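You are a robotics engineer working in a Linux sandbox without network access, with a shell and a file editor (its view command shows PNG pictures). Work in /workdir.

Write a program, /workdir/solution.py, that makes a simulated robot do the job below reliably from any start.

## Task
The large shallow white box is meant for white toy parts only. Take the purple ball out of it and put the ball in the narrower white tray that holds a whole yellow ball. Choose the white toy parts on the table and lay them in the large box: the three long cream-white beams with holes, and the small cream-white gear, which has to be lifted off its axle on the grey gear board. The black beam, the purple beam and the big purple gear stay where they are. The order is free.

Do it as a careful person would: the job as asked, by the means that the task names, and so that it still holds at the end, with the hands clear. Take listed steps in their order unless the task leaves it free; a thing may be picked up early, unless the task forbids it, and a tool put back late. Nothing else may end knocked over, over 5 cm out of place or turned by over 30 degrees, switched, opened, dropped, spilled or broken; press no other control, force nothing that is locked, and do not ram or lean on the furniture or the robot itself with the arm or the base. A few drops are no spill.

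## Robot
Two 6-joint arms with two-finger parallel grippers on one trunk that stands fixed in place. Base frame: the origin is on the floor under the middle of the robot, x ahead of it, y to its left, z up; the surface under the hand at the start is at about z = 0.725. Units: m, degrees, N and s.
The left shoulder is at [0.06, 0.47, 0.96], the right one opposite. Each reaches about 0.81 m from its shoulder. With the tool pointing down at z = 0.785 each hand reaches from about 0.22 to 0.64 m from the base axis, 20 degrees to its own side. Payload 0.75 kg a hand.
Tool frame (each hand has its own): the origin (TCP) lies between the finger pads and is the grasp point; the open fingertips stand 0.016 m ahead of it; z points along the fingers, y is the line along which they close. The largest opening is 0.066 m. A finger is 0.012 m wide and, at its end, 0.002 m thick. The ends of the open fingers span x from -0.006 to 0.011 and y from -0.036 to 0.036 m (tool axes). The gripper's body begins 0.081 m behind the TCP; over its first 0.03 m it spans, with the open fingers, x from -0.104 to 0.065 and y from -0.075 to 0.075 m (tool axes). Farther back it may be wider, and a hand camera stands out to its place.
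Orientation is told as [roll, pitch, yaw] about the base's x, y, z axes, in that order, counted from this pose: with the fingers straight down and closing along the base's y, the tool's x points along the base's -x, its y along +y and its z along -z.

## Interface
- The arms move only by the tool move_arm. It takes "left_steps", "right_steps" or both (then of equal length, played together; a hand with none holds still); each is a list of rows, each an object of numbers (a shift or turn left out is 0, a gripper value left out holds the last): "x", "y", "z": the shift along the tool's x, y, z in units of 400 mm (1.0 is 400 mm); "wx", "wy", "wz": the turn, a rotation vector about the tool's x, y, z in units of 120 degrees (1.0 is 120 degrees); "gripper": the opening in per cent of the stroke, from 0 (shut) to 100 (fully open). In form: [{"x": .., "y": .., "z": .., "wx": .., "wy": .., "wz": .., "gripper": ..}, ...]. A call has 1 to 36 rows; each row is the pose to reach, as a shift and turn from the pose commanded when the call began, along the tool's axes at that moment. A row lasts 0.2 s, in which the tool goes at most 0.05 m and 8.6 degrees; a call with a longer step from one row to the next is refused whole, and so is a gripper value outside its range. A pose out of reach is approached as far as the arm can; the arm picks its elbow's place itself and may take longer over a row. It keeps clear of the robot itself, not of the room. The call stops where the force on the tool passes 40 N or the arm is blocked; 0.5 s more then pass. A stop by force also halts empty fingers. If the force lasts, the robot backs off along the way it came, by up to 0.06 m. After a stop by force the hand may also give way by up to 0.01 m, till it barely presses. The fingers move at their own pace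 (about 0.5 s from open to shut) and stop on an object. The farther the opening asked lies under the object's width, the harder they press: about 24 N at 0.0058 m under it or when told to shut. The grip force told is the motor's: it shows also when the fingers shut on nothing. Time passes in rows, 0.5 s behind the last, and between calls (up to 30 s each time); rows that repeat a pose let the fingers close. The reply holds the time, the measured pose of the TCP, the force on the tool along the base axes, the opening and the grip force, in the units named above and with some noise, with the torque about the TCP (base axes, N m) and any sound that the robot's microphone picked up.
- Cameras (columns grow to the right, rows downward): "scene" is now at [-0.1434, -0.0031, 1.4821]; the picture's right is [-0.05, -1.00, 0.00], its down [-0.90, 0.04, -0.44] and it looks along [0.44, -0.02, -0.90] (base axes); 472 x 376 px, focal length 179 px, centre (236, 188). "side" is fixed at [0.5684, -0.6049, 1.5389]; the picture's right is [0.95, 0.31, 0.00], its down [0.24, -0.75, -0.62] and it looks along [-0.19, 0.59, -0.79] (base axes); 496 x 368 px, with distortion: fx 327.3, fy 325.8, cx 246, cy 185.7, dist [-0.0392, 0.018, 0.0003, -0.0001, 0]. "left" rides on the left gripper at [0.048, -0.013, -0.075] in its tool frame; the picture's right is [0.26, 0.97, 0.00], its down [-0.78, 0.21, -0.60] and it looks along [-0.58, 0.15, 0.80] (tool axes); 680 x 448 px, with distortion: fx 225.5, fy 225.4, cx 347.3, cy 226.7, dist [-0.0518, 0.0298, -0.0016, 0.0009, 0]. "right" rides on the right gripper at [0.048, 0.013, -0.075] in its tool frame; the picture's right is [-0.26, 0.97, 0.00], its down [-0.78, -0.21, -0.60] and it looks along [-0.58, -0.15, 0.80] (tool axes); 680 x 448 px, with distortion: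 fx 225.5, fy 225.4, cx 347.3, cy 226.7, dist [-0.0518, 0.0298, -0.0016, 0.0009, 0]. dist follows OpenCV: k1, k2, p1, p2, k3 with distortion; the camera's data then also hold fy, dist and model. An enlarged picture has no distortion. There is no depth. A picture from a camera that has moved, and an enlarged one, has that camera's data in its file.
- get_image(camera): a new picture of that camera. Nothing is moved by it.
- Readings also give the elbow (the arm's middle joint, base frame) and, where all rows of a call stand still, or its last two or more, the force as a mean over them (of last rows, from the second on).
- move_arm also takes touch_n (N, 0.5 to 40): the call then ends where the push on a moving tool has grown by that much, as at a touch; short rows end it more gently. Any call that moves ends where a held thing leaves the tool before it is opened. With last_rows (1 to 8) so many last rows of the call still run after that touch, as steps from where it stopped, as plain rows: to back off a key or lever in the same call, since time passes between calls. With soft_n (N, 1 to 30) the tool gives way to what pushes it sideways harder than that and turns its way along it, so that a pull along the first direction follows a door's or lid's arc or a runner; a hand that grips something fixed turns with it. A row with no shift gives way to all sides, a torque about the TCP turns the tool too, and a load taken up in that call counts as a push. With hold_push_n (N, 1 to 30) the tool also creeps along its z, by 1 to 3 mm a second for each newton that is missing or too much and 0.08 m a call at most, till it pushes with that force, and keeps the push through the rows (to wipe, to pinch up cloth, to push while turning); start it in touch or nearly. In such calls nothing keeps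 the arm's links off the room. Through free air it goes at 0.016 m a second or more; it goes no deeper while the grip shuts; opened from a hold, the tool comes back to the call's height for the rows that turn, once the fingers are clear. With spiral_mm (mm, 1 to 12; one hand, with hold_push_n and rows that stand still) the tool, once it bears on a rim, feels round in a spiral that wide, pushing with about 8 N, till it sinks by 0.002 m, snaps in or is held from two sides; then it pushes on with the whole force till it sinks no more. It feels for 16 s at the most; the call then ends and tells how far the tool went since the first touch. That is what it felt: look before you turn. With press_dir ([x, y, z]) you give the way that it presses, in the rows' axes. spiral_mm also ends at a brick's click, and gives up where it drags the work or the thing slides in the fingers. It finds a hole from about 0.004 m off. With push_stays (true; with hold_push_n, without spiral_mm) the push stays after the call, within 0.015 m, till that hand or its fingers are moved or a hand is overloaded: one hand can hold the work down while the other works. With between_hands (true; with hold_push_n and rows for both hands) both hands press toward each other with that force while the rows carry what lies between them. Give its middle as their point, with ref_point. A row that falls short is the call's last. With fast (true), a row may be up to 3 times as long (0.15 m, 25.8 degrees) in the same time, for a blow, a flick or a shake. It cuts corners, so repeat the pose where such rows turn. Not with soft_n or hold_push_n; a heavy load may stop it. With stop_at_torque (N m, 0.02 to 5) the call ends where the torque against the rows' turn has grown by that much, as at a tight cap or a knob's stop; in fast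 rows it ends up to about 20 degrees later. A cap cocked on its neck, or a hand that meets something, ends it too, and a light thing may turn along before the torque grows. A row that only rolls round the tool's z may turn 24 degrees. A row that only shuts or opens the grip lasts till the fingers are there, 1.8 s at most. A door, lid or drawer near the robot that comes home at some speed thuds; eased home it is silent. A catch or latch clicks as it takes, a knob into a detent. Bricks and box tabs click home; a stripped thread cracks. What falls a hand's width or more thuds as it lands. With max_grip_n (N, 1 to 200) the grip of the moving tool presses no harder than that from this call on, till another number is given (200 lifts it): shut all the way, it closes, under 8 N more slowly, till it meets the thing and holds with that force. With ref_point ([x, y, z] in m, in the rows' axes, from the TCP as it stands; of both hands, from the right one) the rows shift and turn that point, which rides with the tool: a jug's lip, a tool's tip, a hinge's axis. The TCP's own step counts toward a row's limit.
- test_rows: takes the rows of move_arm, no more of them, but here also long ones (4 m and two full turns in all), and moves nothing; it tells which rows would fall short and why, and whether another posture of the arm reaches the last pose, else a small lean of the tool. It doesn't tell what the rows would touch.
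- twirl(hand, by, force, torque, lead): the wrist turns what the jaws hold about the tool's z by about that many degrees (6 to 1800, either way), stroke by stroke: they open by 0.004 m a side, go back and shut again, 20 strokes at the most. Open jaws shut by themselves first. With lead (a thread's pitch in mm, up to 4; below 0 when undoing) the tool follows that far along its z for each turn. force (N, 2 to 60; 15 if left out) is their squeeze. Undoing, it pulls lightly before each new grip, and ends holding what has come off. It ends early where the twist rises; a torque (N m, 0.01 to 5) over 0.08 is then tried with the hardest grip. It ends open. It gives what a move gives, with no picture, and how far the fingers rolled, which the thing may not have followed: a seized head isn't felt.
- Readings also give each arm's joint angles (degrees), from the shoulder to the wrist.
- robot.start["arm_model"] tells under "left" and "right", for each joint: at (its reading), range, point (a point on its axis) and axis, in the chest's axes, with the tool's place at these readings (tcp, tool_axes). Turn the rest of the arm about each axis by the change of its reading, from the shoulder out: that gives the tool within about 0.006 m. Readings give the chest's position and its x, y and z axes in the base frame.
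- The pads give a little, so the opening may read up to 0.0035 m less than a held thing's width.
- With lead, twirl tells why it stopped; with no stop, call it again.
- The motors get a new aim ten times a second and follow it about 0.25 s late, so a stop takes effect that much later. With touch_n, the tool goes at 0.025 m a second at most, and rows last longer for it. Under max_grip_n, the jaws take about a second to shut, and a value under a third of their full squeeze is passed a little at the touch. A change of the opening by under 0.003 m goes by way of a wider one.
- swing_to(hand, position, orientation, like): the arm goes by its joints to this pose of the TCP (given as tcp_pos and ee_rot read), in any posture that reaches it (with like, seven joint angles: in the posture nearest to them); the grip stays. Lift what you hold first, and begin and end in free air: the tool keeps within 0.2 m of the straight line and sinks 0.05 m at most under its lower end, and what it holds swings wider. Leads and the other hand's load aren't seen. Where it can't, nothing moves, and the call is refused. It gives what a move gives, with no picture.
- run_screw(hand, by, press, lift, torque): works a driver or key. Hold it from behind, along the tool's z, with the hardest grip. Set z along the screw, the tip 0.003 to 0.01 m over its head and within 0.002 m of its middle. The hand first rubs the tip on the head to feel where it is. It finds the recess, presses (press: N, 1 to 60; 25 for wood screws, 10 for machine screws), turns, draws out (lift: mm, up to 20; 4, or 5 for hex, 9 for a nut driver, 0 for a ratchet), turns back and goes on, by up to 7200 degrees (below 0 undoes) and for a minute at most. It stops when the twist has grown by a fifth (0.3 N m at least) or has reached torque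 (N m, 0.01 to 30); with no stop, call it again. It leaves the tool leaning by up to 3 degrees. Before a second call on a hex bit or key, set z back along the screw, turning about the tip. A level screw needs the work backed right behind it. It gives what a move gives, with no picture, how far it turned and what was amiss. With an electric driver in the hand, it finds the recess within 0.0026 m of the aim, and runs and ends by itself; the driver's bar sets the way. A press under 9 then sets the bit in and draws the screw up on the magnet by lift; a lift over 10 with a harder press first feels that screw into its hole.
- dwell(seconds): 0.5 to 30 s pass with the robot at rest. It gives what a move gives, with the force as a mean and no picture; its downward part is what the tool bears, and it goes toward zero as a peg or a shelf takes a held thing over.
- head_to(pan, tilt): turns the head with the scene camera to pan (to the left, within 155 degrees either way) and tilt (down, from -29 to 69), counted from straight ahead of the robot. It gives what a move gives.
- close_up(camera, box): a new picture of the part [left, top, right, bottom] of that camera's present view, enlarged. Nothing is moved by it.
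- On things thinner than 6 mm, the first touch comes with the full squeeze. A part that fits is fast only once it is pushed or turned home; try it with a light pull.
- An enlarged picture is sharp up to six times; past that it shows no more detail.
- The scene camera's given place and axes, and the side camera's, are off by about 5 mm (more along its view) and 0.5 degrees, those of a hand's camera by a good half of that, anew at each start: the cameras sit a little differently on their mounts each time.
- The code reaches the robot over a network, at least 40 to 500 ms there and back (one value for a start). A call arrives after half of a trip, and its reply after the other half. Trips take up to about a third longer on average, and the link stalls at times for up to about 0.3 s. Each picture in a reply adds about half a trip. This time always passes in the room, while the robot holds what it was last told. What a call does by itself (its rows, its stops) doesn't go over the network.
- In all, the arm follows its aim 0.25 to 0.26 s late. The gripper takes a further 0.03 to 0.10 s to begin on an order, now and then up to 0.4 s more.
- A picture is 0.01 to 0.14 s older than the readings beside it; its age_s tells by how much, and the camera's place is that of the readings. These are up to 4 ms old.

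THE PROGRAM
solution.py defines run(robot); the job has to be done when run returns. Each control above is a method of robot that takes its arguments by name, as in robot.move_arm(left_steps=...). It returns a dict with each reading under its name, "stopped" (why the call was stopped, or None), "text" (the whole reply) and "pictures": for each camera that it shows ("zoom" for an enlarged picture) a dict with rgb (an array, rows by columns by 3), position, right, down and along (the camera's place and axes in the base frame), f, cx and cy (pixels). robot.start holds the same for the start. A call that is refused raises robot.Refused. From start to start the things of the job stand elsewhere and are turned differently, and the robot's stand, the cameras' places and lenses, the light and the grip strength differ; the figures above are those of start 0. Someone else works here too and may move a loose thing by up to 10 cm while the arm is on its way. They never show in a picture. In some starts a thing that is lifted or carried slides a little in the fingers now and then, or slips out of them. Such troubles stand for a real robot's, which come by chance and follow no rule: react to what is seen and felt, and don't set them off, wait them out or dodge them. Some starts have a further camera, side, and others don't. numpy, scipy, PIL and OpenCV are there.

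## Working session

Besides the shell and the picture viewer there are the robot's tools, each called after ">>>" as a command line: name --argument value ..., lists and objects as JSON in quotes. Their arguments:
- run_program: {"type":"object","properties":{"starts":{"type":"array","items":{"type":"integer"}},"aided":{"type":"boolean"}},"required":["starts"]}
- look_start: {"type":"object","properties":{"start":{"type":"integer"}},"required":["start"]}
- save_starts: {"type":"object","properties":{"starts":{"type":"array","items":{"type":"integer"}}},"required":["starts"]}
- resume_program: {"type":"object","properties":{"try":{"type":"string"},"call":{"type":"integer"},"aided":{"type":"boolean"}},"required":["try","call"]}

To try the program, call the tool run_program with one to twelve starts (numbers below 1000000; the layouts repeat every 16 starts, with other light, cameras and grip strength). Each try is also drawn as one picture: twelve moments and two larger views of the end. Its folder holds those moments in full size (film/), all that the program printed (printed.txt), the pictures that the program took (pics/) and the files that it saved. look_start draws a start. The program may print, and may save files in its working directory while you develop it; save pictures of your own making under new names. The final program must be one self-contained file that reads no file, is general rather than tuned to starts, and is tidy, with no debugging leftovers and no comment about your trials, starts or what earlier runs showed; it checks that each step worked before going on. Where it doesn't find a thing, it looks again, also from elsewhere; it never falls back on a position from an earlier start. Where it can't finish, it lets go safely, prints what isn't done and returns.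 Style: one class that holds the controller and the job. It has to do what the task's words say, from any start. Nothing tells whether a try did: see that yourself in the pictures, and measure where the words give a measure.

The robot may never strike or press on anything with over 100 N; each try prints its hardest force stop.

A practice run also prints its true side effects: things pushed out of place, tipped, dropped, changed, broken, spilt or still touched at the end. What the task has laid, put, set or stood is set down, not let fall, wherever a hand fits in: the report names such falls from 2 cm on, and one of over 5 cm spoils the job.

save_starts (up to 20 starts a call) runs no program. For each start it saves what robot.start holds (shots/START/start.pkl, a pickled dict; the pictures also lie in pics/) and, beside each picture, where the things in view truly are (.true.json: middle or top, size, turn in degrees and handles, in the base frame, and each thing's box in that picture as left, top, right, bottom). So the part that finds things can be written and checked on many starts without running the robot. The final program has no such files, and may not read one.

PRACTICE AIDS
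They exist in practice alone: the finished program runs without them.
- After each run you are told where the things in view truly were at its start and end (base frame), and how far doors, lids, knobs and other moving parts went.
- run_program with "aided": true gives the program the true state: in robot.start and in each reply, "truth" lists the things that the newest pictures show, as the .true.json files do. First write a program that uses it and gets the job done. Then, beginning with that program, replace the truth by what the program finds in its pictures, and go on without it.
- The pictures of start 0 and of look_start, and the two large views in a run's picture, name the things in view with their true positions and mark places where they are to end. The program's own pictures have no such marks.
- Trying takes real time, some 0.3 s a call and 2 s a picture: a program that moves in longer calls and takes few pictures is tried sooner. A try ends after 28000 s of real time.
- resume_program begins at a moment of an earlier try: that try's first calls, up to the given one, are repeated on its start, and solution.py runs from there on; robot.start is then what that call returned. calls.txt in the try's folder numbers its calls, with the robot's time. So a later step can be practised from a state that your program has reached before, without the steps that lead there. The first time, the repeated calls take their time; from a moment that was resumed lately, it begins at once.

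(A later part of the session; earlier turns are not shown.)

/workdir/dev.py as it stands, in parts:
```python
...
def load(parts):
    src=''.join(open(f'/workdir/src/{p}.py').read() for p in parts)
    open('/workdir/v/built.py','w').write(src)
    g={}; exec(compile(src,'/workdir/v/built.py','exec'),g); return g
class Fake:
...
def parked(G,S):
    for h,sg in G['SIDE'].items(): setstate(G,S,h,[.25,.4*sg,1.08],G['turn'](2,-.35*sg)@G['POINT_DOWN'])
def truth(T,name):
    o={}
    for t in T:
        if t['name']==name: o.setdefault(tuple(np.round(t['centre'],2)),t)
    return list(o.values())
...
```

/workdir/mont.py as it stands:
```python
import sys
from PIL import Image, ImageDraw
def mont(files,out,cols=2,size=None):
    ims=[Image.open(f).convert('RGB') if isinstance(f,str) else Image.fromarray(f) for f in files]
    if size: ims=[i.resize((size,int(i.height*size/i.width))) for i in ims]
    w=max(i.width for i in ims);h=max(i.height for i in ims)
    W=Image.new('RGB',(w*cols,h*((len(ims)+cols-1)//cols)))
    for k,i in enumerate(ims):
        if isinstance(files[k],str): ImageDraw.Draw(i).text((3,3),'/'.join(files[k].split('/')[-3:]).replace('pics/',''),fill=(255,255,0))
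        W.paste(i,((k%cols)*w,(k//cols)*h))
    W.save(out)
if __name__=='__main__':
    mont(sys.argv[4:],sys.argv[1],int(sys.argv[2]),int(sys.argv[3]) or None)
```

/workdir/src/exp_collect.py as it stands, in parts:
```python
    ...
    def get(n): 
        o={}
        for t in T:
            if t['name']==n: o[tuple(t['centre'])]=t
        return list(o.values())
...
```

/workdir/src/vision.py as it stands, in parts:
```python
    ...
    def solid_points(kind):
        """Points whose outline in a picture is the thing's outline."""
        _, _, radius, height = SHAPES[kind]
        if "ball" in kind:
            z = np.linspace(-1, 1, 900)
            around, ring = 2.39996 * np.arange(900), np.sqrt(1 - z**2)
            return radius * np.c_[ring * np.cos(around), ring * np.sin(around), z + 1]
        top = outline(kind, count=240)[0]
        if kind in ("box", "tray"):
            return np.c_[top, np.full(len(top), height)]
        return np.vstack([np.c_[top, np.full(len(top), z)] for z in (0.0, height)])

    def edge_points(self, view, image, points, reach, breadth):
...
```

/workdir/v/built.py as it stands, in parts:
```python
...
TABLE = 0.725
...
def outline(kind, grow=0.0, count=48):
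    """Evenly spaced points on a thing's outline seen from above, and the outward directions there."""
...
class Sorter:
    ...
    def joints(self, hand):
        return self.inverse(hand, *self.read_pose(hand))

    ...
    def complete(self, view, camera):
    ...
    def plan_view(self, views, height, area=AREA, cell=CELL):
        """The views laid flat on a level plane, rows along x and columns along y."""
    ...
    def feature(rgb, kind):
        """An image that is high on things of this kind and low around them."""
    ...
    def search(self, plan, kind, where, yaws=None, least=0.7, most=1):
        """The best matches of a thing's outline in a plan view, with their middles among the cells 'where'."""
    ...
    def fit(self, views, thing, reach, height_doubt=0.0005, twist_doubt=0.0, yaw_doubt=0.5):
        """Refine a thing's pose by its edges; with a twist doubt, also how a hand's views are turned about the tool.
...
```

View /workdir/v/a.png

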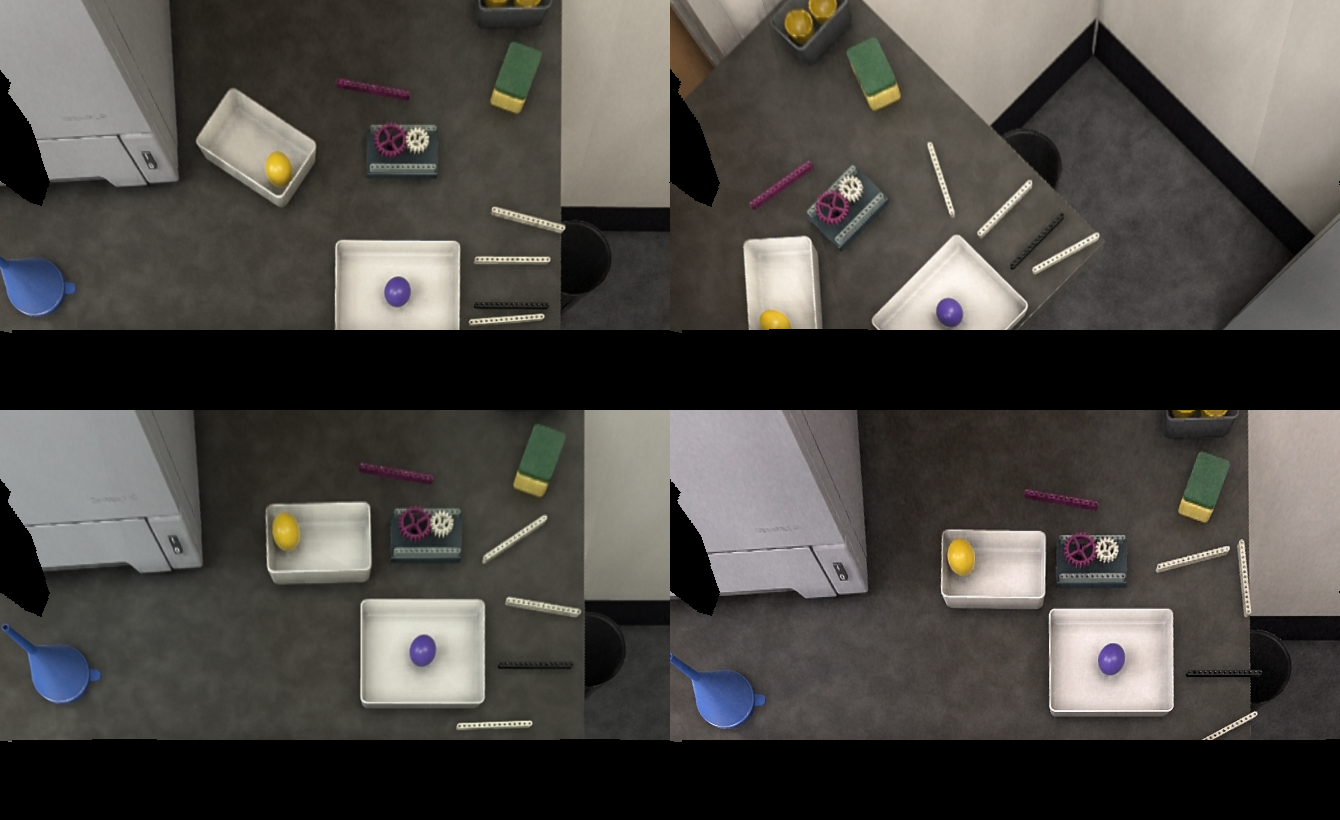

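View /workdir/v/b.png

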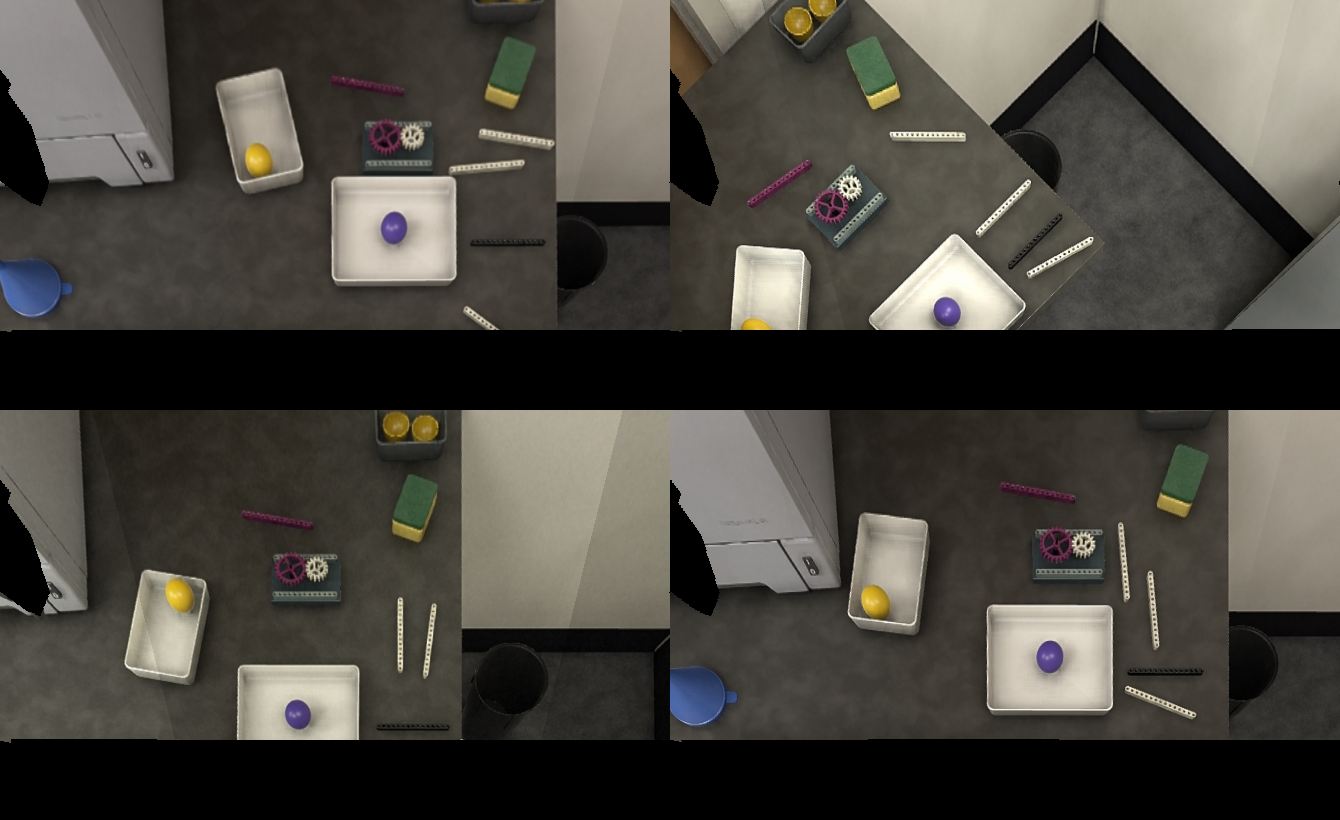

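```bash
cd /workdir && cat > t2.py <<'E'
from dev import *
G=load(['head','motion','vision']); S=G['Sorter'](Fake()); mk=G['make_thing']; TABLE=.725
ims=[]
np.set_printoptions(precision=3)
def err(T,name,th,per=180):
    ts=truth(T,name); t=min(ts,key=lambda t:np.linalg.norm(np.array(t['centre'][:2])-th['place'][:2]))
    return np.round((th['place'][:2]-t['centre'][:2])*1e3).astype(int), round(float(G['wrap'](np.degrees(th['yaw'])-t['yaw'],per)),1)
for f in sorted(glob.glob('runs/00[56]*/log.pkl')):
    T,log=pickle.load(open(f,'rb')); print(f)
    parked(G,S)
    views=[S.complete(dict(l[1]),'scene') for l in log[1:4]]; views=[views[1],views[0],views[2]]
    for kind,name,h,most in (('box','empty parts tray',.03,2),('tray','ball tray',.035,2),('ball','plastic ball',.029,2),('yellow ball','plastic ball',.029,3),('beam','long kit beam',.004,6),('gear','small gear',.036,3),('big gear','big gear',.036,2)):
        t0=time.time()
        pl=S.plan_view(views,TABLE+h)
        F=S.feature(pl['rgb'],kind)
        base=np.median(F[pl['seen']])
        if kind in('box','tray'):
            wh=cv2.dilate(((F>base+.5)&pl['seen']).astype(np.uint8),np.ones((25,25)))>0; wh[np.arange(len(wh))%3>0]=0; wh[:,np.arange(wh.shape[1])%3>0]=0
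            yaws=np.radians(np.arange(0,180,4))
        elif kind=='beam':
            wh=cv2.morphologyEx(F,cv2.MORPH_TOPHAT,np.ones((11,11)))>.4; yaws=None
        elif kind=='gear':
            wh=cv2.dilate((cv2.morphologyEx(F,cv2.MORPH_TOPHAT,np.ones((31,31)))>.5).astype(np.uint8),np.ones((5,5)))>0; yaws=None
        else: wh=(cv2.GaussianBlur(F,(0,0),3)>base+.15)&pl['seen'];yaws=None
        c=S.search(pl,kind,wh,yaws,least=.4,most=most)
        t1=time.time()
        out=[]
        for k in c:
            r,_=S.fit(views,k,.012 if kind in('box','tray') else .006)
            e=err(T,name,r)
            out.append(f"[{k['score']:.2f} m{r['matched']:.2f} v{r['visible']:.1f} {e[0]} {e[1] if kind in('box','tray','beam') else ''}]")
        print(' ',kind,wh.sum(),f'{t1-t0:.1f}s',*out)
E
python3 t2.py
```

```text
runs/005_start16/log.pkl
  box 11848 0.3s [0.84 m1.00 v0.9 [ 0 -4] -0.3] [0.62 m0.60 v1.8 [321 246] 55.9]
  tray 11856 0.3s [1.00 m0.65 v2.0 [-10   1] -2.1] [0.60 m0.51 v0.9 [-285 -221] -57.4]
  ball 39356 0.1s [0.99 m1.00 v1.5 [ 0 -4] ] [0.61 m0.28 v2.0 [ 285 -445] ]
  yellow ball 3315 0.1s [1.00 m1.00 v2.0 [ 3 -4] ] [0.91 m0.56 v2.0 [ 323 -482] ] [0.84 m0.60 v2.0 [ 333 -424] ]
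  beam 4778 0.2s [1.00 m1.00 v2.0 [ 0 -5] -0.7] [0.99 m1.00 v2.0 [ 0 -5] 0.6] [0.98 m1.00 v2.0 [-2 -6] 0.0] [0.84 m0.84 v2.0 [423  22] 17.3] [0.81 m0.92 v1.5 [100 252] 14.8] [0.78 m0.90 v2.0 [151 515] -33.3]
  gear 21232 0.1s [0.98 m0.91 v2.0 [ 0 -6] ] [0.74 m0.61 v2.0 [-105  259] ] [0.68 m0.45 v2.0 [-59 473] ]
  big gear 2711 0.1s [0.96 m0.95 v1.2 [ 0 -5] ]
runs/005_start20/log.pkl
  box 12444 0.3s [0.79 m1.00 v0.9 [ 5 -2] 0.2] [0.67 m0.50 v0.9 [628 413] -12.4]
  tray 12496 0.2s [0.89 m1.00 v0.7 [ 5 -1] 0.6] [0.73 m0.74 v1.3 [  -1 -365] 42.1]
  ball 37123 0.1s [0.99 m1.00 v2.0 [ 5 -2] ] [0.60 m0.25 v2.0 [ 563 -104] ]
  yellow ball 6448 0.1s [0.99 m0.62 v2.0 [574 -49] ] [0.98 m0.55 v2.0 [ 602 -100] ] [0.83 m1.00 v0.6 [ 1 -2] ]
  beam 4758 0.2s [0.99 m1.00 v2.0 [7 0] 0.2] [0.99 m1.00 v1.5 [ 7 -2] -0.2] [0.99 m1.00 v1.2 [6 0] 0.3] [0.82 m0.89 v2.0 [ -69 -152] 11.3] [0.80 m0.80 v2.0 [325 -83] 12.3] [0.60 m0.60 v1.8 [   0 -105] 9.1]
  gear 18186 0.1s [0.95 m0.87 v2.0 [5 0] ] [0.59 m0.34 v1.0 [ 129 -357] ] [0.58 m0.40 v2.0 [278  74] ]
  big gear 5238 0.1s [0.95 m0.94 v2.0 [5 0] ]
runs/006_start17/log.pkl
  box 11406 0.3s [1.00 m1.00 v1.6 [-1 -2] -0.0] [0.64 m0.56 v1.5 [251 201] -88.5]Traceback (most recent call last):
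  File "/workdir/t2.py", line 30, in <module>
    e=err(T,name,r)
  File "/workdir/t2.py", line 6, in err
    ts=truth(T,name); t=min(ts,key=lambda t:np.linalg.norm(np.array(t['centre'][:2])-th['place'][:2]))
                        ~~~^^^^^^^^^^^^^^^^^^^^^^^^^^^^^^^^^^^^^^^^^^^^^^^^^^^^^^^^^^^^^^^^^^^^^^^^^^^
ValueError: min() iterable argument is empty
```

```bash
cd /workdir && sed -i "s/        if t\['name'\]==name: o/        if t['name'] in (name,'white '+name): o/" dev.py && python3 t2.py | cut -c1-260
```

```text
runs/005_start16/log.pklTraceback (most recent call last):
  File "/workdir/t2.py", line 30, in <module>
    e=err(T,name,r)
  File "/workdir/t2.py", line 6, in err
    ts=truth(T,name); t=min(ts,key=lambda t:np.linalg.norm(np.array(t['centre'][:2])-th['place'][:2]))
  File "/workdir/dev.py", line 19, in truth
    if t['name'] in (name,'white '+name): o.setdefault(tuple(np.round(t['centre'],2)),t)
                                                                      ~^^^^^^^^^^
KeyError: 'centre'
```

```bash
cd /workdir && python3 - <<'E'
import pickle,glob
for f in sorted(glob.glob('runs/00[56]*/log.pkl'))[:3]:
    T,log=pickle.load(open(f,'rb')); print(f)
    for t in T:
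        if 'tray' in t['name']: print(t)
E
```

```text
runs/005_start16/log.pkl
{'name': 'white ball tray', 'top': [0.582, 0.204, 0.728], 'size': [0.182, 0.112], 'yaw': 57.0}
{'name': 'white empty parts tray', 'top': [0.3, -0.07, 0.728], 'size': [0.222, 0.182], 'yaw': -90.0}
{'name': 'white ball tray', 'top': [0.582, 0.204, 0.728], 'size': [0.182, 0.112], 'yaw': 57.0}
{'name': 'white empty parts tray', 'top': [0.3, -0.07, 0.728], 'size': [0.222, 0.182], 'yaw': -90.0}
{'name': 'empty parts tray', 'centre': [0.3, -0.07, 0.74], 'size': [0.24, 0.2, 0.03], 'yaw': -90.0, 'tilt': 0, 'foot_top_z': [0.725, 0.755]}
{'name': 'ball tray', 'centre': [0.582, 0.204, 0.742], 'size': [0.2, 0.13, 0.035], 'yaw': 57.0, 'tilt': 0, 'foot_top_z': [0.725, 0.76]}
runs/005_start20/log.pkl
{'name': 'white ball tray', 'top': [0.297, 0.479, 0.728], 'size': [0.182, 0.112], 'yaw': 3.0}
{'name': 'white empty parts tray', 'top': [0.255, 0.156, 0.728], 'size': [0.222, 0.182], 'yaw': -45.0}
{'name': 'ball tray', 'centre': [0.297, 0.479, 0.742], 'size': [0.2, 0.13, 0.035], 'yaw': 3.0, 'tilt': 0, 'foot_top_z': [0.725, 0.76]}
{'name': 'empty parts tray', 'centre': [0.255, 0.156, 0.74], 'size': [0.24, 0.2, 0.03], 'yaw': -45.0, 'tilt': 0, 'foot_top_z': [0.725, 0.755]}
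{'name': 'white ball tray', 'top': [0.297, 0.479, 0.728], 'size': [0.182, 0.112], 'yaw': 3.0}
{'name': 'white empty parts tray', 'top': [0.255, 0.156, 0.728], 'size': [0.222, 0.182], 'yaw': -45.0}
{'name': 'empty parts tray', 'centre': [0.255, 0.156, 0.74], 'size': [0.24, 0.2, 0.03], 'yaw': -45.0, 'tilt': 0, 'foot_top_z': [0.725, 0.755]}
{'name': 'ball tray', 'centre': [0.297, 0.479, 0.742], 'size': [0.2, 0.13, 0.035], 'yaw': 3.0, 'tilt': 0, 'foot_top_z': [0.725, 0.76]}
runs/006_start17/log.pkl
{'name': 'white ball tray', 'top': [0.613, 0.081, 0.728], 'size': [0.182, 0.112], 'yaw': -88.0}
{'name': 'white empty parts tray', 'top': [0.398, -0.12, 0.728], 'size': [0.222, 0.182], 'yaw': -90.0}
{'name': 'white ball tray', 'top': [0.613, 0.081, 0.728], 'size': [0.182, 0.112], 'yaw': -88.0}
{'name': 'white empty parts tray', 'top': [0.398, -0.12, 0.728], 'size': [0.222, 0.182], 'yaw': -90.0}
{'name': 'empty parts tray', 'centre': [0.398, -0.12, 0.74], 'size': [0.24, 0.2, 0.03], 'yaw': -90.0, 'tilt': 0, 'foot_top_z': [0.725, 0.755]}
```

```bash
cd /workdir && python3 - <<'E'
s=open('dev.py').read()
s=s.replace("        if t['name'] in (name,'white '+name): o.setdefault(tuple(np.round(t['centre'],2)),t)",
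"        if t['name'] in (name,'white '+name):\n            t=dict(t,centre=t.get('centre',t.get('top'))); o.setdefault(tuple(np.round(t['centre'][:2],2)),t)")
open('dev.py','w').write(s)
E
python3 t2.py | cut -c1-230
```

```text
runs/005_start16/log.pkl
  box 11848 0.5s [0.84 m1.00 v0.9 [ 0 -4] -0.3] [0.62 m0.60 v1.8 [321 246] 55.9]
  tray 11856 0.4s [1.00 m0.65 v2.0 [-10   1] -2.1] [0.60 m0.51 v0.9 [-285 -221] -57.4]
  ball 39356 0.1s [0.99 m1.00 v1.5 [ 0 -4] ] [0.61 m0.28 v2.0 [ 285 -445] ]
  yellow ball 3315 0.1s [1.00 m1.00 v2.0 [ 3 -4] ] [0.91 m0.56 v2.0 [ 323 -482] ] [0.84 m0.60 v2.0 [ 333 -424] ]
  beam 4778 0.3s [1.00 m1.00 v2.0 [ 0 -5] -0.7] [0.99 m1.00 v2.0 [ 0 -5] 0.6] [0.98 m1.00 v2.0 [-2 -6] 0.0] [0.84 m0.84 v2.0 [423  22] 17.3] [0.81 m0.92 v1.5 [100 252] 14.8] [0.78 m0.90 v2.0 [151 515] -33.3]
  gear 21232 0.1s [0.98 m0.91 v2.0 [ 0 -6] ] [0.74 m0.61 v2.0 [-105  259] ] [0.68 m0.45 v2.0 [-59 473] ]
  big gear 2711 0.1s [0.96 m0.95 v1.2 [ 0 -5] ]
runs/005_start20/log.pkl
  box 12444 0.5s [0.79 m1.00 v0.9 [ 5 -2] 0.2] [0.67 m0.50 v0.9 [628 413] -12.4]
  tray 12496 0.4s [0.89 m1.00 v0.7 [ 5 -1] 0.6] [0.73 m0.74 v1.3 [  -1 -365] 42.1]
  ball 37123 0.1s [0.99 m1.00 v2.0 [ 5 -2] ] [0.60 m0.25 v2.0 [ 563 -104] ]
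  yellow ball 6448 0.1s [0.99 m0.62 v2.0 [574 -49] ] [0.98 m0.55 v2.0 [ 602 -100] ] [0.83 m1.00 v0.6 [ 1 -2] ]
  beam 4758 0.4s [0.99 m1.00 v2.0 [7 0] 0.2] [0.99 m1.00 v1.5 [ 7 -2] -0.2] [0.99 m1.00 v1.2 [6 0] 0.3] [0.82 m0.89 v2.0 [ -69 -152] 11.3] [0.80 m0.80 v2.0 [325 -83] 12.3] [0.60 m0.60 v1.8 [   0 -105] 9.1]
  gear 18186 0.1s [0.95 m0.87 v2.0 [5 0] ] [0.59 m0.34 v1.0 [ 129 -357] ] [0.58 m0.40 v2.0 [278  74] ]
  big gear 5238 0.1s [0.95 m0.94 v2.0 [5 0] ]
runs/006_start17/log.pkl
  box 11406 0.5s [1.00 m1.00 v1.6 [-1 -2] -0.0] [0.64 m0.56 v1.5 [251 201] -88.5]
  tray 11607 0.4s [0.98 m1.00 v1.4 [-1 -2] -0.4] [0.69 m0.64 v1.5 [-219 -147] 87.9]
  ball 40417 0.1s [0.98 m1.00 v2.0 [ 1 -2] ] [0.51 m0.38 v1.5 [201  39] ]
  yellow ball 1975 0.1s [0.99 m1.00 v2.0 [231 263] ] [0.78 m0.31 v2.0 [ 300 -212] ] [0.45 m0.23 v2.0 [192 263] ]
  beam 4183 0.2s [1.00 m1.00 v2.0 [ 1 -3] -0.1] [0.99 m1.00 v2.0 [ 3 -3] -0.1] [0.98 m0.99 v1.9 [ 1 -2] 0.1] [0.80 m0.89 v1.9 [-26 165] -34.2] [0.76 m0.70 v2.0 [-13 490] 59.2] [0.66 m0.97 v1.0 [174 263] 87.6]
  gear 16016 0.1s [0.97 m0.97 v2.0 [ 1 -3] ] [0.69 m0.46 v2.0 [-63 478] ] [0.67 m0.43 v2.0 [ 16 316] ]Traceback (most recent call last):
  File "/workdir/t2.py", line 30, in <module>
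    e=err(T,name,r)
  File "/workdir/t2.py", line 6, in err
    ts=truth(T,name); t=min(ts,key=lambda t:np.linalg.norm(np.array(t['centre'][:2])-th['place'][:2]))
                        ~~~^^^^^^^^^^^^^^^^^^^^^^^^^^^^^^^^^^^^^^^^^^^^^^^^^^^^^^^^^^^^^^^^^^^^^^^^^^^
ValueError: min() iterable argument is empty
```

```bash
cd /workdir && python3 - <<'E'
s=open('src/vision.py').read()
s=s.replace("""        top = outline(kind, count=240)[0]
        if kind in ("box", "tray"):
            return np.c_[top, np.full(len(top), height)]
        return np.vstack([np.c_[top, np.full(len(top), z)] for z in (0.0, height)])
""","""        top = outline(kind, count=240)[0]
        foot = outline(kind, -WALL_SLOPE, 240)[0] if kind in ("box", "tray") else top
        return np.vstack([np.c_[top, np.full(240, height)], np.c_[foot, np.zeros(240)]])
""")
open('src/vision.py','w').write(s)
s=open('t2.py').read()
s=s.replace("    ts=truth(T,name); t=","    ts=truth(T,name)\n    if not ts: return '?','?'\n    t=")
open('t2.py','w').write(s)
E
python3 t2.py | cut -c1-200 | grep -v "big gear"
```

```text
runs/005_start16/log.pkl
  box 11848 0.4s [0.84 m1.00 v0.9 [ 0 -4] -0.3] [0.62 m0.62 v1.8 [329 240] 56.5]
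  tray 11856 0.3s [1.00 m1.00 v1.9 [ 1 -5] -0.4] [0.60 m0.51 v0.9 [-285 -221] -57.3]
  ball 39356 0.1s [0.99 m1.00 v1.5 [ 0 -4] ] [0.61 m0.28 v2.0 [ 285 -445] ]
  yellow ball 3315 0.1s [1.00 m1.00 v2.0 [ 3 -4] ] [0.91 m0.56 v2.0 [ 323 -482] ] [0.84 m0.60 v2.0 [ 333 -424] ]
  beam 4778 0.3s [1.00 m1.00 v2.0 [ 0 -5] -0.7] [0.99 m1.00 v2.0 [ 0 -5] 0.6] [0.98 m1.00 v2.0 [-2 -6] 0.0] [0.84 m0.84 v2.0 [423  22] 17.3] [0.81 m0.92 v1.5 [100 252] 14.8] [0.78 m0.90 v2.0 [151 515]
  gear 21232 0.1s [0.98 m0.91 v2.0 [ 0 -6] ] [0.74 m0.61 v2.0 [-105  259] ] [0.68 m0.45 v2.0 [-59 473] ]
runs/005_start20/log.pkl
  box 12444 0.3s [0.79 m1.00 v0.9 [ 5 -2] 0.2] [0.67 m0.36 v0.9 [627 413] -9.9]
  tray 12496 0.3s [0.89 m1.00 v0.7 [ 5 -1] 0.5] [0.73 m0.72 v1.2 [  -1 -365] 42.2]
  ball 37123 0.1s [0.99 m1.00 v2.0 [ 5 -2] ] [0.60 m0.25 v2.0 [ 563 -104] ]
  yellow ball 6448 0.1s [0.99 m0.62 v2.0 [574 -49] ] [0.98 m0.55 v2.0 [ 602 -100] ] [0.83 m1.00 v0.6 [ 1 -2] ]
  beam 4758 0.2s [0.99 m1.00 v2.0 [7 0] 0.2] [0.99 m1.00 v1.5 [ 7 -2] -0.2] [0.99 m1.00 v1.2 [6 0] 0.3] [0.82 m0.89 v2.0 [ -69 -152] 11.3] [0.80 m0.80 v2.0 [325 -83] 12.3] [0.60 m0.60 v1.8 [   0 -105]
  gear 18186 0.1s [0.95 m0.87 v2.0 [5 0] ] [0.59 m0.34 v1.0 [ 129 -357] ] [0.58 m0.40 v2.0 [278  74] ]
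runs/006_start17/log.pkl
  box 11406 0.3s [1.00 m0.76 v1.6 [ 7 -2] -0.1] [0.64 m0.58 v1.5 [271 201] -88.5]
  tray 11607 0.2s [0.98 m1.00 v1.4 [ 1 -2] -0.4] [0.69 m0.64 v1.5 [-216 -147] 87.8]
  ball 40417 0.1s [0.98 m1.00 v2.0 [ 1 -2] ] [0.51 m0.38 v1.5 [201  39] ]
  yellow ball 1975 0.1s [0.99 m1.00 v2.0 [231 263] ] [0.78 m0.31 v2.0 [ 300 -212] ] [0.45 m0.23 v2.0 [192 263] ]
  beam 4183 0.2s [1.00 m1.00 v2.0 [ 1 -3] -0.1] [0.99 m1.00 v2.0 [ 3 -3] -0.1] [0.98 m0.99 v1.9 [ 1 -2] 0.1] [0.80 m0.89 v1.9 [-26 165] -34.2] [0.76 m0.70 v2.0 [-13 490] 59.2] [0.66 m0.97 v1.0 [174 26
  gear 16016 0.1s [0.97 m0.97 v2.0 [ 1 -3] ] [0.69 m0.46 v2.0 [-63 478] ] [0.67 m0.43 v2.0 [ 16 316] ]
runs/006_start19/log.pkl
  box 11881 0.3s [1.00 m1.00 v1.7 [1 6] 0.1] [0.61 m0.39 v1.2 [ 223 -353] -89.2]
  tray 12017 0.2s [0.99 m1.00 v1.4 [0 6] 0.0] [0.71 m0.67 v1.6 [-182 -165] -88.9]
  ball 38809 0.1s [0.99 m1.00 v2.0 [2 5] ] [0.59 m0.44 v1.4 [170  89] ]
  yellow ball 3458 0.1s [0.99 m0.94 v2.0 [1 9] ] [0.91 m0.56 v2.0 [ 477 -190] ] [0.86 m0.60 v2.0 [ 487 -133] ]
  beam 5616 0.2s [0.99 m1.00 v2.0 [1 7] 0.1] [0.90 m0.99 v1.7 [1 7] 0.4] [0.88 m1.00 v0.8 [3 4] 0.0] [0.86 m0.93 v1.7 [-37 216] -14.7] [0.76 m0.49 v2.0 [-24 506] 75.1] [0.76 m0.57 v2.0 [279  -5] -14.6
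  gear 22479 0.1s [0.97 m0.92 v2.0 [1 6] ] [0.67 m0.46 v2.0 [-61 486] ] [0.66 m1.00 v0.2 [-70 858] ]
runs/006_start21/log.pkl
  box 11620 0.3s [1.00 m1.00 v1.5 [6 3] 0.1] [0.61 m0.35 v2.0 [179 292] -77.2]
  tray 11658 0.3s [0.99 m1.00 v2.0 [5 4] 0.1] [0.71 m0.64 v1.2 [-190 -199] -13.0]
  ball 38973 0.1s [0.99 m1.00 v1.4 [6 4] ] [0.58 m0.28 v2.0 [ 411 -202] ]
  yellow ball 3073 0.1s [1.00 m0.92 v2.0 [7 5] ] [0.84 m0.60 v2.0 [ 456 -244] ] [0.80 m0.62 v2.0 [ 462 -182] ]
  beam 3974 0.2s [0.99 m1.00 v2.0 [8 3] -0.2] [0.97 m1.00 v2.0 [8 3] 0.6] [0.88 m0.93 v1.4 [-152  -50] 10.2] [0.74 m1.00 v0.9 [8 3] 1.4] [0.74 m0.50 v2.0 [-169  190] 25.4] [0.73 m0.89 v2.0 [-93 283] -
  gear 17913 0.1s [0.97 m1.00 v1.8 [6 4] ] [0.69 m0.66 v2.0 [ 281 -160] ] [0.68 m0.45 v2.0 [-57 482] ]
runs/006_start24/log.pkl
  box 12470 0.3s [0.79 m1.00 v0.9 [5 1] 0.1] [0.65 m0.36 v0.9 [631 414] -10.4]
  tray 12725 0.3s [0.85 m1.00 v0.6 [6 3] -0.5] [0.74 m0.69 v1.3 [  20 -382] 48.9]
  ball 47295 0.1s [0.99 m1.00 v2.0 [4 1] ] [0.59 m0.30 v2.0 [532 232] ]
  yellow ball 6059 0.1s [0.99 m0.57 v2.0 [587 235] ] [0.98 m0.61 v2.0 [592 -81] ] [0.75 m1.00 v0.4 [3 4] ]
  beam 5831 0.2s [0.99 m1.00 v1.4 [ 4 -1] -0.1] [0.99 m1.00 v1.2 [ 5 -1] -0.2] [0.95 m1.00 v2.0 [7 1] -0.2] [0.84 m0.90 v2.0 [ -67 -150] 10.2] [0.81 m0.60 v2.0 [234 210] 48.8] [0.63 m0.65 v1.1 [13  7]
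  gear 25191 0.1s [0.97 m0.90 v2.0 [6 2] ] [0.59 m0.47 v2.0 [-13 -39] ] [0.58 m0.41 v1.0 [ 128 -361] ]
runs/006_start27/log.pkl
  box 11724 0.3s [0.80 m0.94 v0.9 [-29 -13] -0.2] [0.65 m0.54 v0.7 [311 512] -88.5]
  tray 11875 0.2s [0.99 m0.96 v1.6 [-32 -20] -0.7] [0.77 m0.42 v1.6 [-176 -293] -80.2]
  ball 26797 0.1s [0.99 m1.00 v2.0 [-26 -11] ] [0.64 m0.36 v2.0 [199  16] ]
  yellow ball 5935 0.1s [1.00 m1.00 v2.0 [-33 -19] ] [1.00 m0.55 v2.0 [ 270 -493] ] [0.99 m0.64 v1.1 [ 284 -436] ]
  beam 5901 0.2s [1.00 m1.00 v1.7 [-31  -9] -0.0] [1.00 m1.00 v2.0 [-31  -7] 0.1] [0.79 m0.90 v1.6 [ 46 183] -89.9] [0.78 m0.72 v1.5 [ 114 -277] 13.8] [0.73 m0.68 v1.9 [-155  201] 1.0] [0.71 m0.50 v1.
  gear 23998 0.1s [0.98 m0.95 v1.4 [-36 -13] ] [0.73 m0.49 v2.0 [-75 219] ] [0.68 m0.66 v0.5 [-101  502] ]
runs/006_start29/log.pkl
  box 11988 0.3s [1.00 m0.93 v1.5 [11  2] -0.2] [0.61 m0.60 v1.2 [ 211 -471] 0.2]
  tray 11994 0.2s [0.98 m0.89 v2.0 [ 9 10] -0.8] [0.69 m0.77 v1.2 [-158 -247] 7.0]
  ball 38649 0.1s [0.99 m1.00 v1.0 [6 3] ] [0.60 m0.50 v1.0 [180  13] ]
  yellow ball 2913 0.1s [0.99 m1.00 v2.0 [10  8] ] [0.81 m0.60 v2.0 [ 497 -273] ] [0.80 m0.60 v2.0 [ 505 -214] ]
  beam 4906 0.2s [1.00 m1.00 v2.0 [10  0] 0.1] [0.99 m1.00 v2.0 [7 0] 0.2] [0.99 m1.00 v2.0 [ 4 -1] 0.0] [0.83 m0.53 v2.0 [-244  311] -2.6] [0.80 m0.93 v1.4 [-13 117] 85.2] [0.66 m0.51 v2.0 [-157  370
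  gear 21125 0.1s [0.98 m0.90 v1.8 [10  1] ] [0.69 m0.47 v2.0 [-51 488] ] [0.69 m0.42 v2.0 [ 303 -166] ]
```

```bash
cd /workdir && python3 - <<'E'
import pickle,glob,numpy as np
np.set_printoptions(precision=4,suppress=True)
for f in sorted(glob.glob('runs/00[56]*/log.pkl')):
    T,log=pickle.load(open(f,'rb')); 
    b=log[0][1]
    print(f,[t['foot_top_z'] for t in T if t['name']=='long kit beam'][:1],np.array(b['position']),np.array(b['along']),b['f'],b.get('age_s'),b['rgb'].shape,[ (round(l[1]['f']),l[1]['centre']) for l in log[1:4]])
E
cat runs/006_start27/calls.txt | head -12; cat runs/006_start27/printed.txt | head -30
```

```text
runs/005_start16/log.pkl [[0.725, 0.733]] [-0.1329  0.0001  1.4926] [ 0.5723  0.0002 -0.8201] 238.0 0.095 (376, 472, 3) [(536, array([516.3, 200.4])), (536, array([237.1, 200.4])), (536, array([-42.1, 200.4]))]
runs/005_start20/log.pkl [[0.725, 0.733]] [-0.1328 -0.0001  1.4928] [ 0.5746 -0.0007 -0.8184] 180.4 0.074 (376, 472, 3) [(536, array([516.5, 199.9])), (536, array([237.5, 199.9])), (536, array([-41.6, 199.9]))]
runs/006_start17/log.pkl [[0.725, 0.733]] [-0.1328  0.0001  1.4928] [ 0.5746  0.0011 -0.8184] 189.4 0.051 (376, 472, 3) [(536, array([515.9, 200.7])), (535, array([237.4, 200.7])), (536, array([-41.1, 200.7]))]
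runs/006_start19/log.pkl [[0.725, 0.733]] [-0.1329  0.      1.4925] [ 0.5723  0.0003 -0.8201] 214.9 0.113 (376, 472, 3) [(537, array([517. , 200.5])), (537, array([237.2, 200.5])), (537, array([-42.5, 200.5]))]
runs/006_start21/log.pkl [[0.725, 0.733]] [-0.1329 -0.      1.4927] [ 0.5735  0.     -0.8192] 231.2 0.052 (376, 472, 3) [(537, array([515.7, 199.6])), (537, array([237.2, 199.6])), (537, array([-41.4, 199.6]))]
runs/006_start24/log.pkl [[0.725, 0.733]] [-0.1329 -0.      1.4927] [ 0.5734 -0.0006 -0.8192] 209.8 0.106 (376, 472, 3) [(535, array([515.4, 199.5])), (535, array([237.3, 199.5])), (535, array([-40.8, 199.5]))]
runs/006_start27/log.pkl [[0.725, 0.733]] [-0.1329  0.      1.4927] [ 0.5734  0.0002 -0.8193] 242.7 0.022 (376, 472, 3) [(537, array([515.8, 199.1])), (537, array([237.1, 199.1])), (537, array([-41.6, 199.1]))]
runs/006_start29/log.pkl [[0.725, 0.733]] [-0.1327  0.0001  1.4928] [ 0.5746  0.0004 -0.8184] 181.0 0.025 (376, 472, 3) [(537, array([516.5, 199.9])), (537, array([237.5, 199.9])), (537, array([-41.6, 199.9]))]
1 3.0 s move_arm
2 6.8 s move_arm
3 8.5 s head_to
4 9.1 s get_image
5 9.8 s close_up
6 10.4 s close_up
7 11.2 s close_up
8 12.9 s move_arm
9 16.6 s move_arm
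10 18.2 s move_arm
11 18.7 s close_up
12 20.6 s move_arm
```

```bash
cd /workdir && python3 - <<'E'
from dev import *
G=load(['head','motion','vision']); F=Fake(); S=G['Sorter'](F)
for h in ('left','right'):
    m=F.start['arm_model'][h]; print(h,m['range'],m['at'],np.degrees(S.joints(h)),F.start[h+'_joint angles'])
print(F.start.keys())
E
sed -n 1,200p tool_truth.py; python3 - <<'E'
import pickle
T,log=pickle.load(open('/workdir/runs/005_start16/log.pkl','rb'))
seen=set()
for t in T:
    if t['name'] not in seen: seen.add(t['name']); print(t)
print([ (l[0],l[1]) for l in log[4:]])
E
```

```text
left [[-175.0, 175.0], [-104.0, 70.0], [0.0, 0.0], [2.0, 178.0], [-175.0, 175.0], [-105.0, 126.0], [-175.0, 175.0]] [57.69, 48.28, 0.0, 26.9, 0.27, 105.62, 57.53] [-57.7  59.5  15.7  -0.2 105.6 -57.5] [57.7, 48.3, 0.0, 26.9, 0.3, 105.6, 57.5]
right [[-175.0, 175.0], [-104.0, 70.0], [0.0, 0.0], [2.0, 178.0], [-175.0, 175.0], [-105.0, 126.0], [-175.0, 175.0]] [22.54, -10.86, 0.0, 108.64, 0.01, 82.69, 22.47] [22.6  0.4 97.4 -0.  82.7 22.6] [22.5, -10.9, 0.0, 108.6, 0.0, 82.7, 22.5]
dict_keys(['stopped', 'text', 'time', 'left_tcp_pos', 'left_ee_rot', 'left_wrist_force', 'left_moment', 'left_width', 'left_grip_force', 'left_joint angles', 'left_elbow', 'right_tcp_pos', 'right_ee_rot', 'right_wrist_force', 'right_moment', 'right_width', 'right_grip_force', 'right_joint angles', 'right_elbow', 'chest position', 'chest axes', 'head pan, tilt', 'pictures', 'arm_model'])
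import json,glob,pickle,sys
for s in range(16):
    th={}
    for f in glob.glob(f'shots/{s}/pics/*.true.json'):
        for t in json.load(open(f))['things']:
            th[(t['name'],tuple(t.get('centre',t.get('top'))))]=t
    d=pickle.load(open(f'shots/{s}/start.pkl','rb'))
    print('==',s,list(d['pictures']),d['left_tcp_pos'],d['right_tcp_pos'],d['chest position'],d['head pan, tilt'],d['pictures']['scene']['position'],d['pictures']['scene']['f'],d['pictures']['left']['f'],d['pictures']['left']['rgb'].shape, d['arm_model']['left']['point'][1])
    for k in sorted(th):
        t=th[k]
        if 'top' in t: continue
        print('   ',k,t.get('size'),t.get('yaw'),'' if 'size' in t else t)
{'name': 'plastic ball', 'centre': [0.3, -0.07, 0.755], 'size': [0.052, 0.052, 0.052], 'yaw': -90.0, 'tilt': 0, 'foot_top_z': [0.729, 0.781]}
{'name': 'white ball tray', 'top': [0.582, 0.204, 0.728], 'size': [0.182, 0.112], 'yaw': 57.0}
{'name': 'long kit beam', 'centre': [0.261, -0.289, 0.729], 'size': [0.148, 0.009, 0.008], 'yaw': -85.0, 'tilt': 0, 'foot_top_z': [0.725, 0.733]}
{'name': 'white empty parts tray', 'top': [0.3, -0.07, 0.728], 'size': [0.222, 0.182], 'yaw': -90.0}
{'name': 'small gear', 'centre': [0.59, -0.105, 0.758], 'size': [0.044, 0.044, 0.006], 'yaw': -90.0, 'tilt': 0, 'foot_top_z': [0.755, 0.761]}
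{'name': 'printer front flap', 'centre': [0.52, 0.575, 0.935], 'handles': [[0.527, 0.392, 1.013], [0.502, 0.757, 1.013]], 'moves': 'turns', 'axis': [0.07, -1.0, 0.0], 'pivot': [0.51, 0.575, 0.838], 'now': -0.0, 'shut_open': [0.0, 88.0]}
{'name': 'print key', 'centre': [0.624, 0.427, 1.151], 'handles': [[0.624, 0.427, 1.153]], 'moves': 'slides', 'axis': [0.0, 0.0, -1.0], 'now': -0.0, 'shut_open': [0.0, 0.002]}
{'name': 'stop key', 'centre': [0.626, 0.394, 1.151], 'handles': [[0.626, 0.394, 1.153]], 'moves': 'slides', 'axis': [0.0, 0.0, -1.0], 'now': -0.0, 'shut_open': [0.0, 0.002]}
{'name': 'printer power switch', 'centre': [0.52, 0.391, 0.791], 'handles': [[0.515, 0.391, 0.794]], 'moves': 'turns', 'axis': [-0.07, 1.0, 0.0], 'pivot': [0.523, 0.391, 0.79], 'now': 24.0, 'shut_open': [0.0, 24.0]}
{'name': 'funnel', 'centre': [0.32, 0.64, 0.787], 'size': [0.135, 0.115, 0.125], 'yaw': -90.0, 'tilt': 0, 'foot_top_z': [0.725, 0.85]}
{'name': 'empty parts tray', 'centre': [0.3, -0.07, 0.74], 'size': [0.24, 0.2, 0.03], 'yaw': -90.0, 'tilt': 0, 'foot_top_z': [0.725, 0.755]}
{'name': 'big gear', 'centre': [0.59, -0.055, 0.758], 'size': [0.064, 0.064, 0.006], 'yaw': -90.0, 'tilt': 0, 'foot_top_z': [0.755, 0.761]}
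{'name': 'gear board', 'centre': [0.59, -0.08, 0.747], 'size': [0.14, 0.09, 0.044], 'yaw': -90.0, 'tilt': 0, 'foot_top_z': [0.725, 0.769]}
{'name': 'ball tray', 'centre': [0.582, 0.204, 0.742], 'size': [0.2, 0.13, 0.035], 'yaw': 57.0, 'tilt': 0, 'foot_top_z': [0.725, 0.76]}
{'name': 'sponge', 'centre': [0.73, -0.3, 0.741], 'corners': [[0.782, -0.287, 0.728], [0.698, -0.257, 0.728], [0.678, -0.313, 0.728], [0.762, -0.344, 0.742]], 'top_z': 0.757}
[('box', 'left'), ('box', 'left'), ('box', 'left'), ('ball', 'left'), ('box', 'right'), ('box', 'right'), ('box', 'right'), ('ball', 'right'), ('gear', 'right'), ('gear', 'right'), ('beam', 'right'), ('beam', 'right'), ('beam', 'right'), ('beam', 'right')]
```

```bash
cd /workdir && cat > t3.py <<'E'
from dev import *
ims=[]
for f in sorted(glob.glob('runs/00[56]*/log.pkl')):
    T,log=pickle.load(open(f,'rb'))
    for l in log[4:]:
        if l[0]=='gear': ims.append(l[2]['rgb'])
print(len(ims)); mont(ims[1::2][:6],'v/a.png',3,520)
E
python3 t3.py
```

```text
16
```

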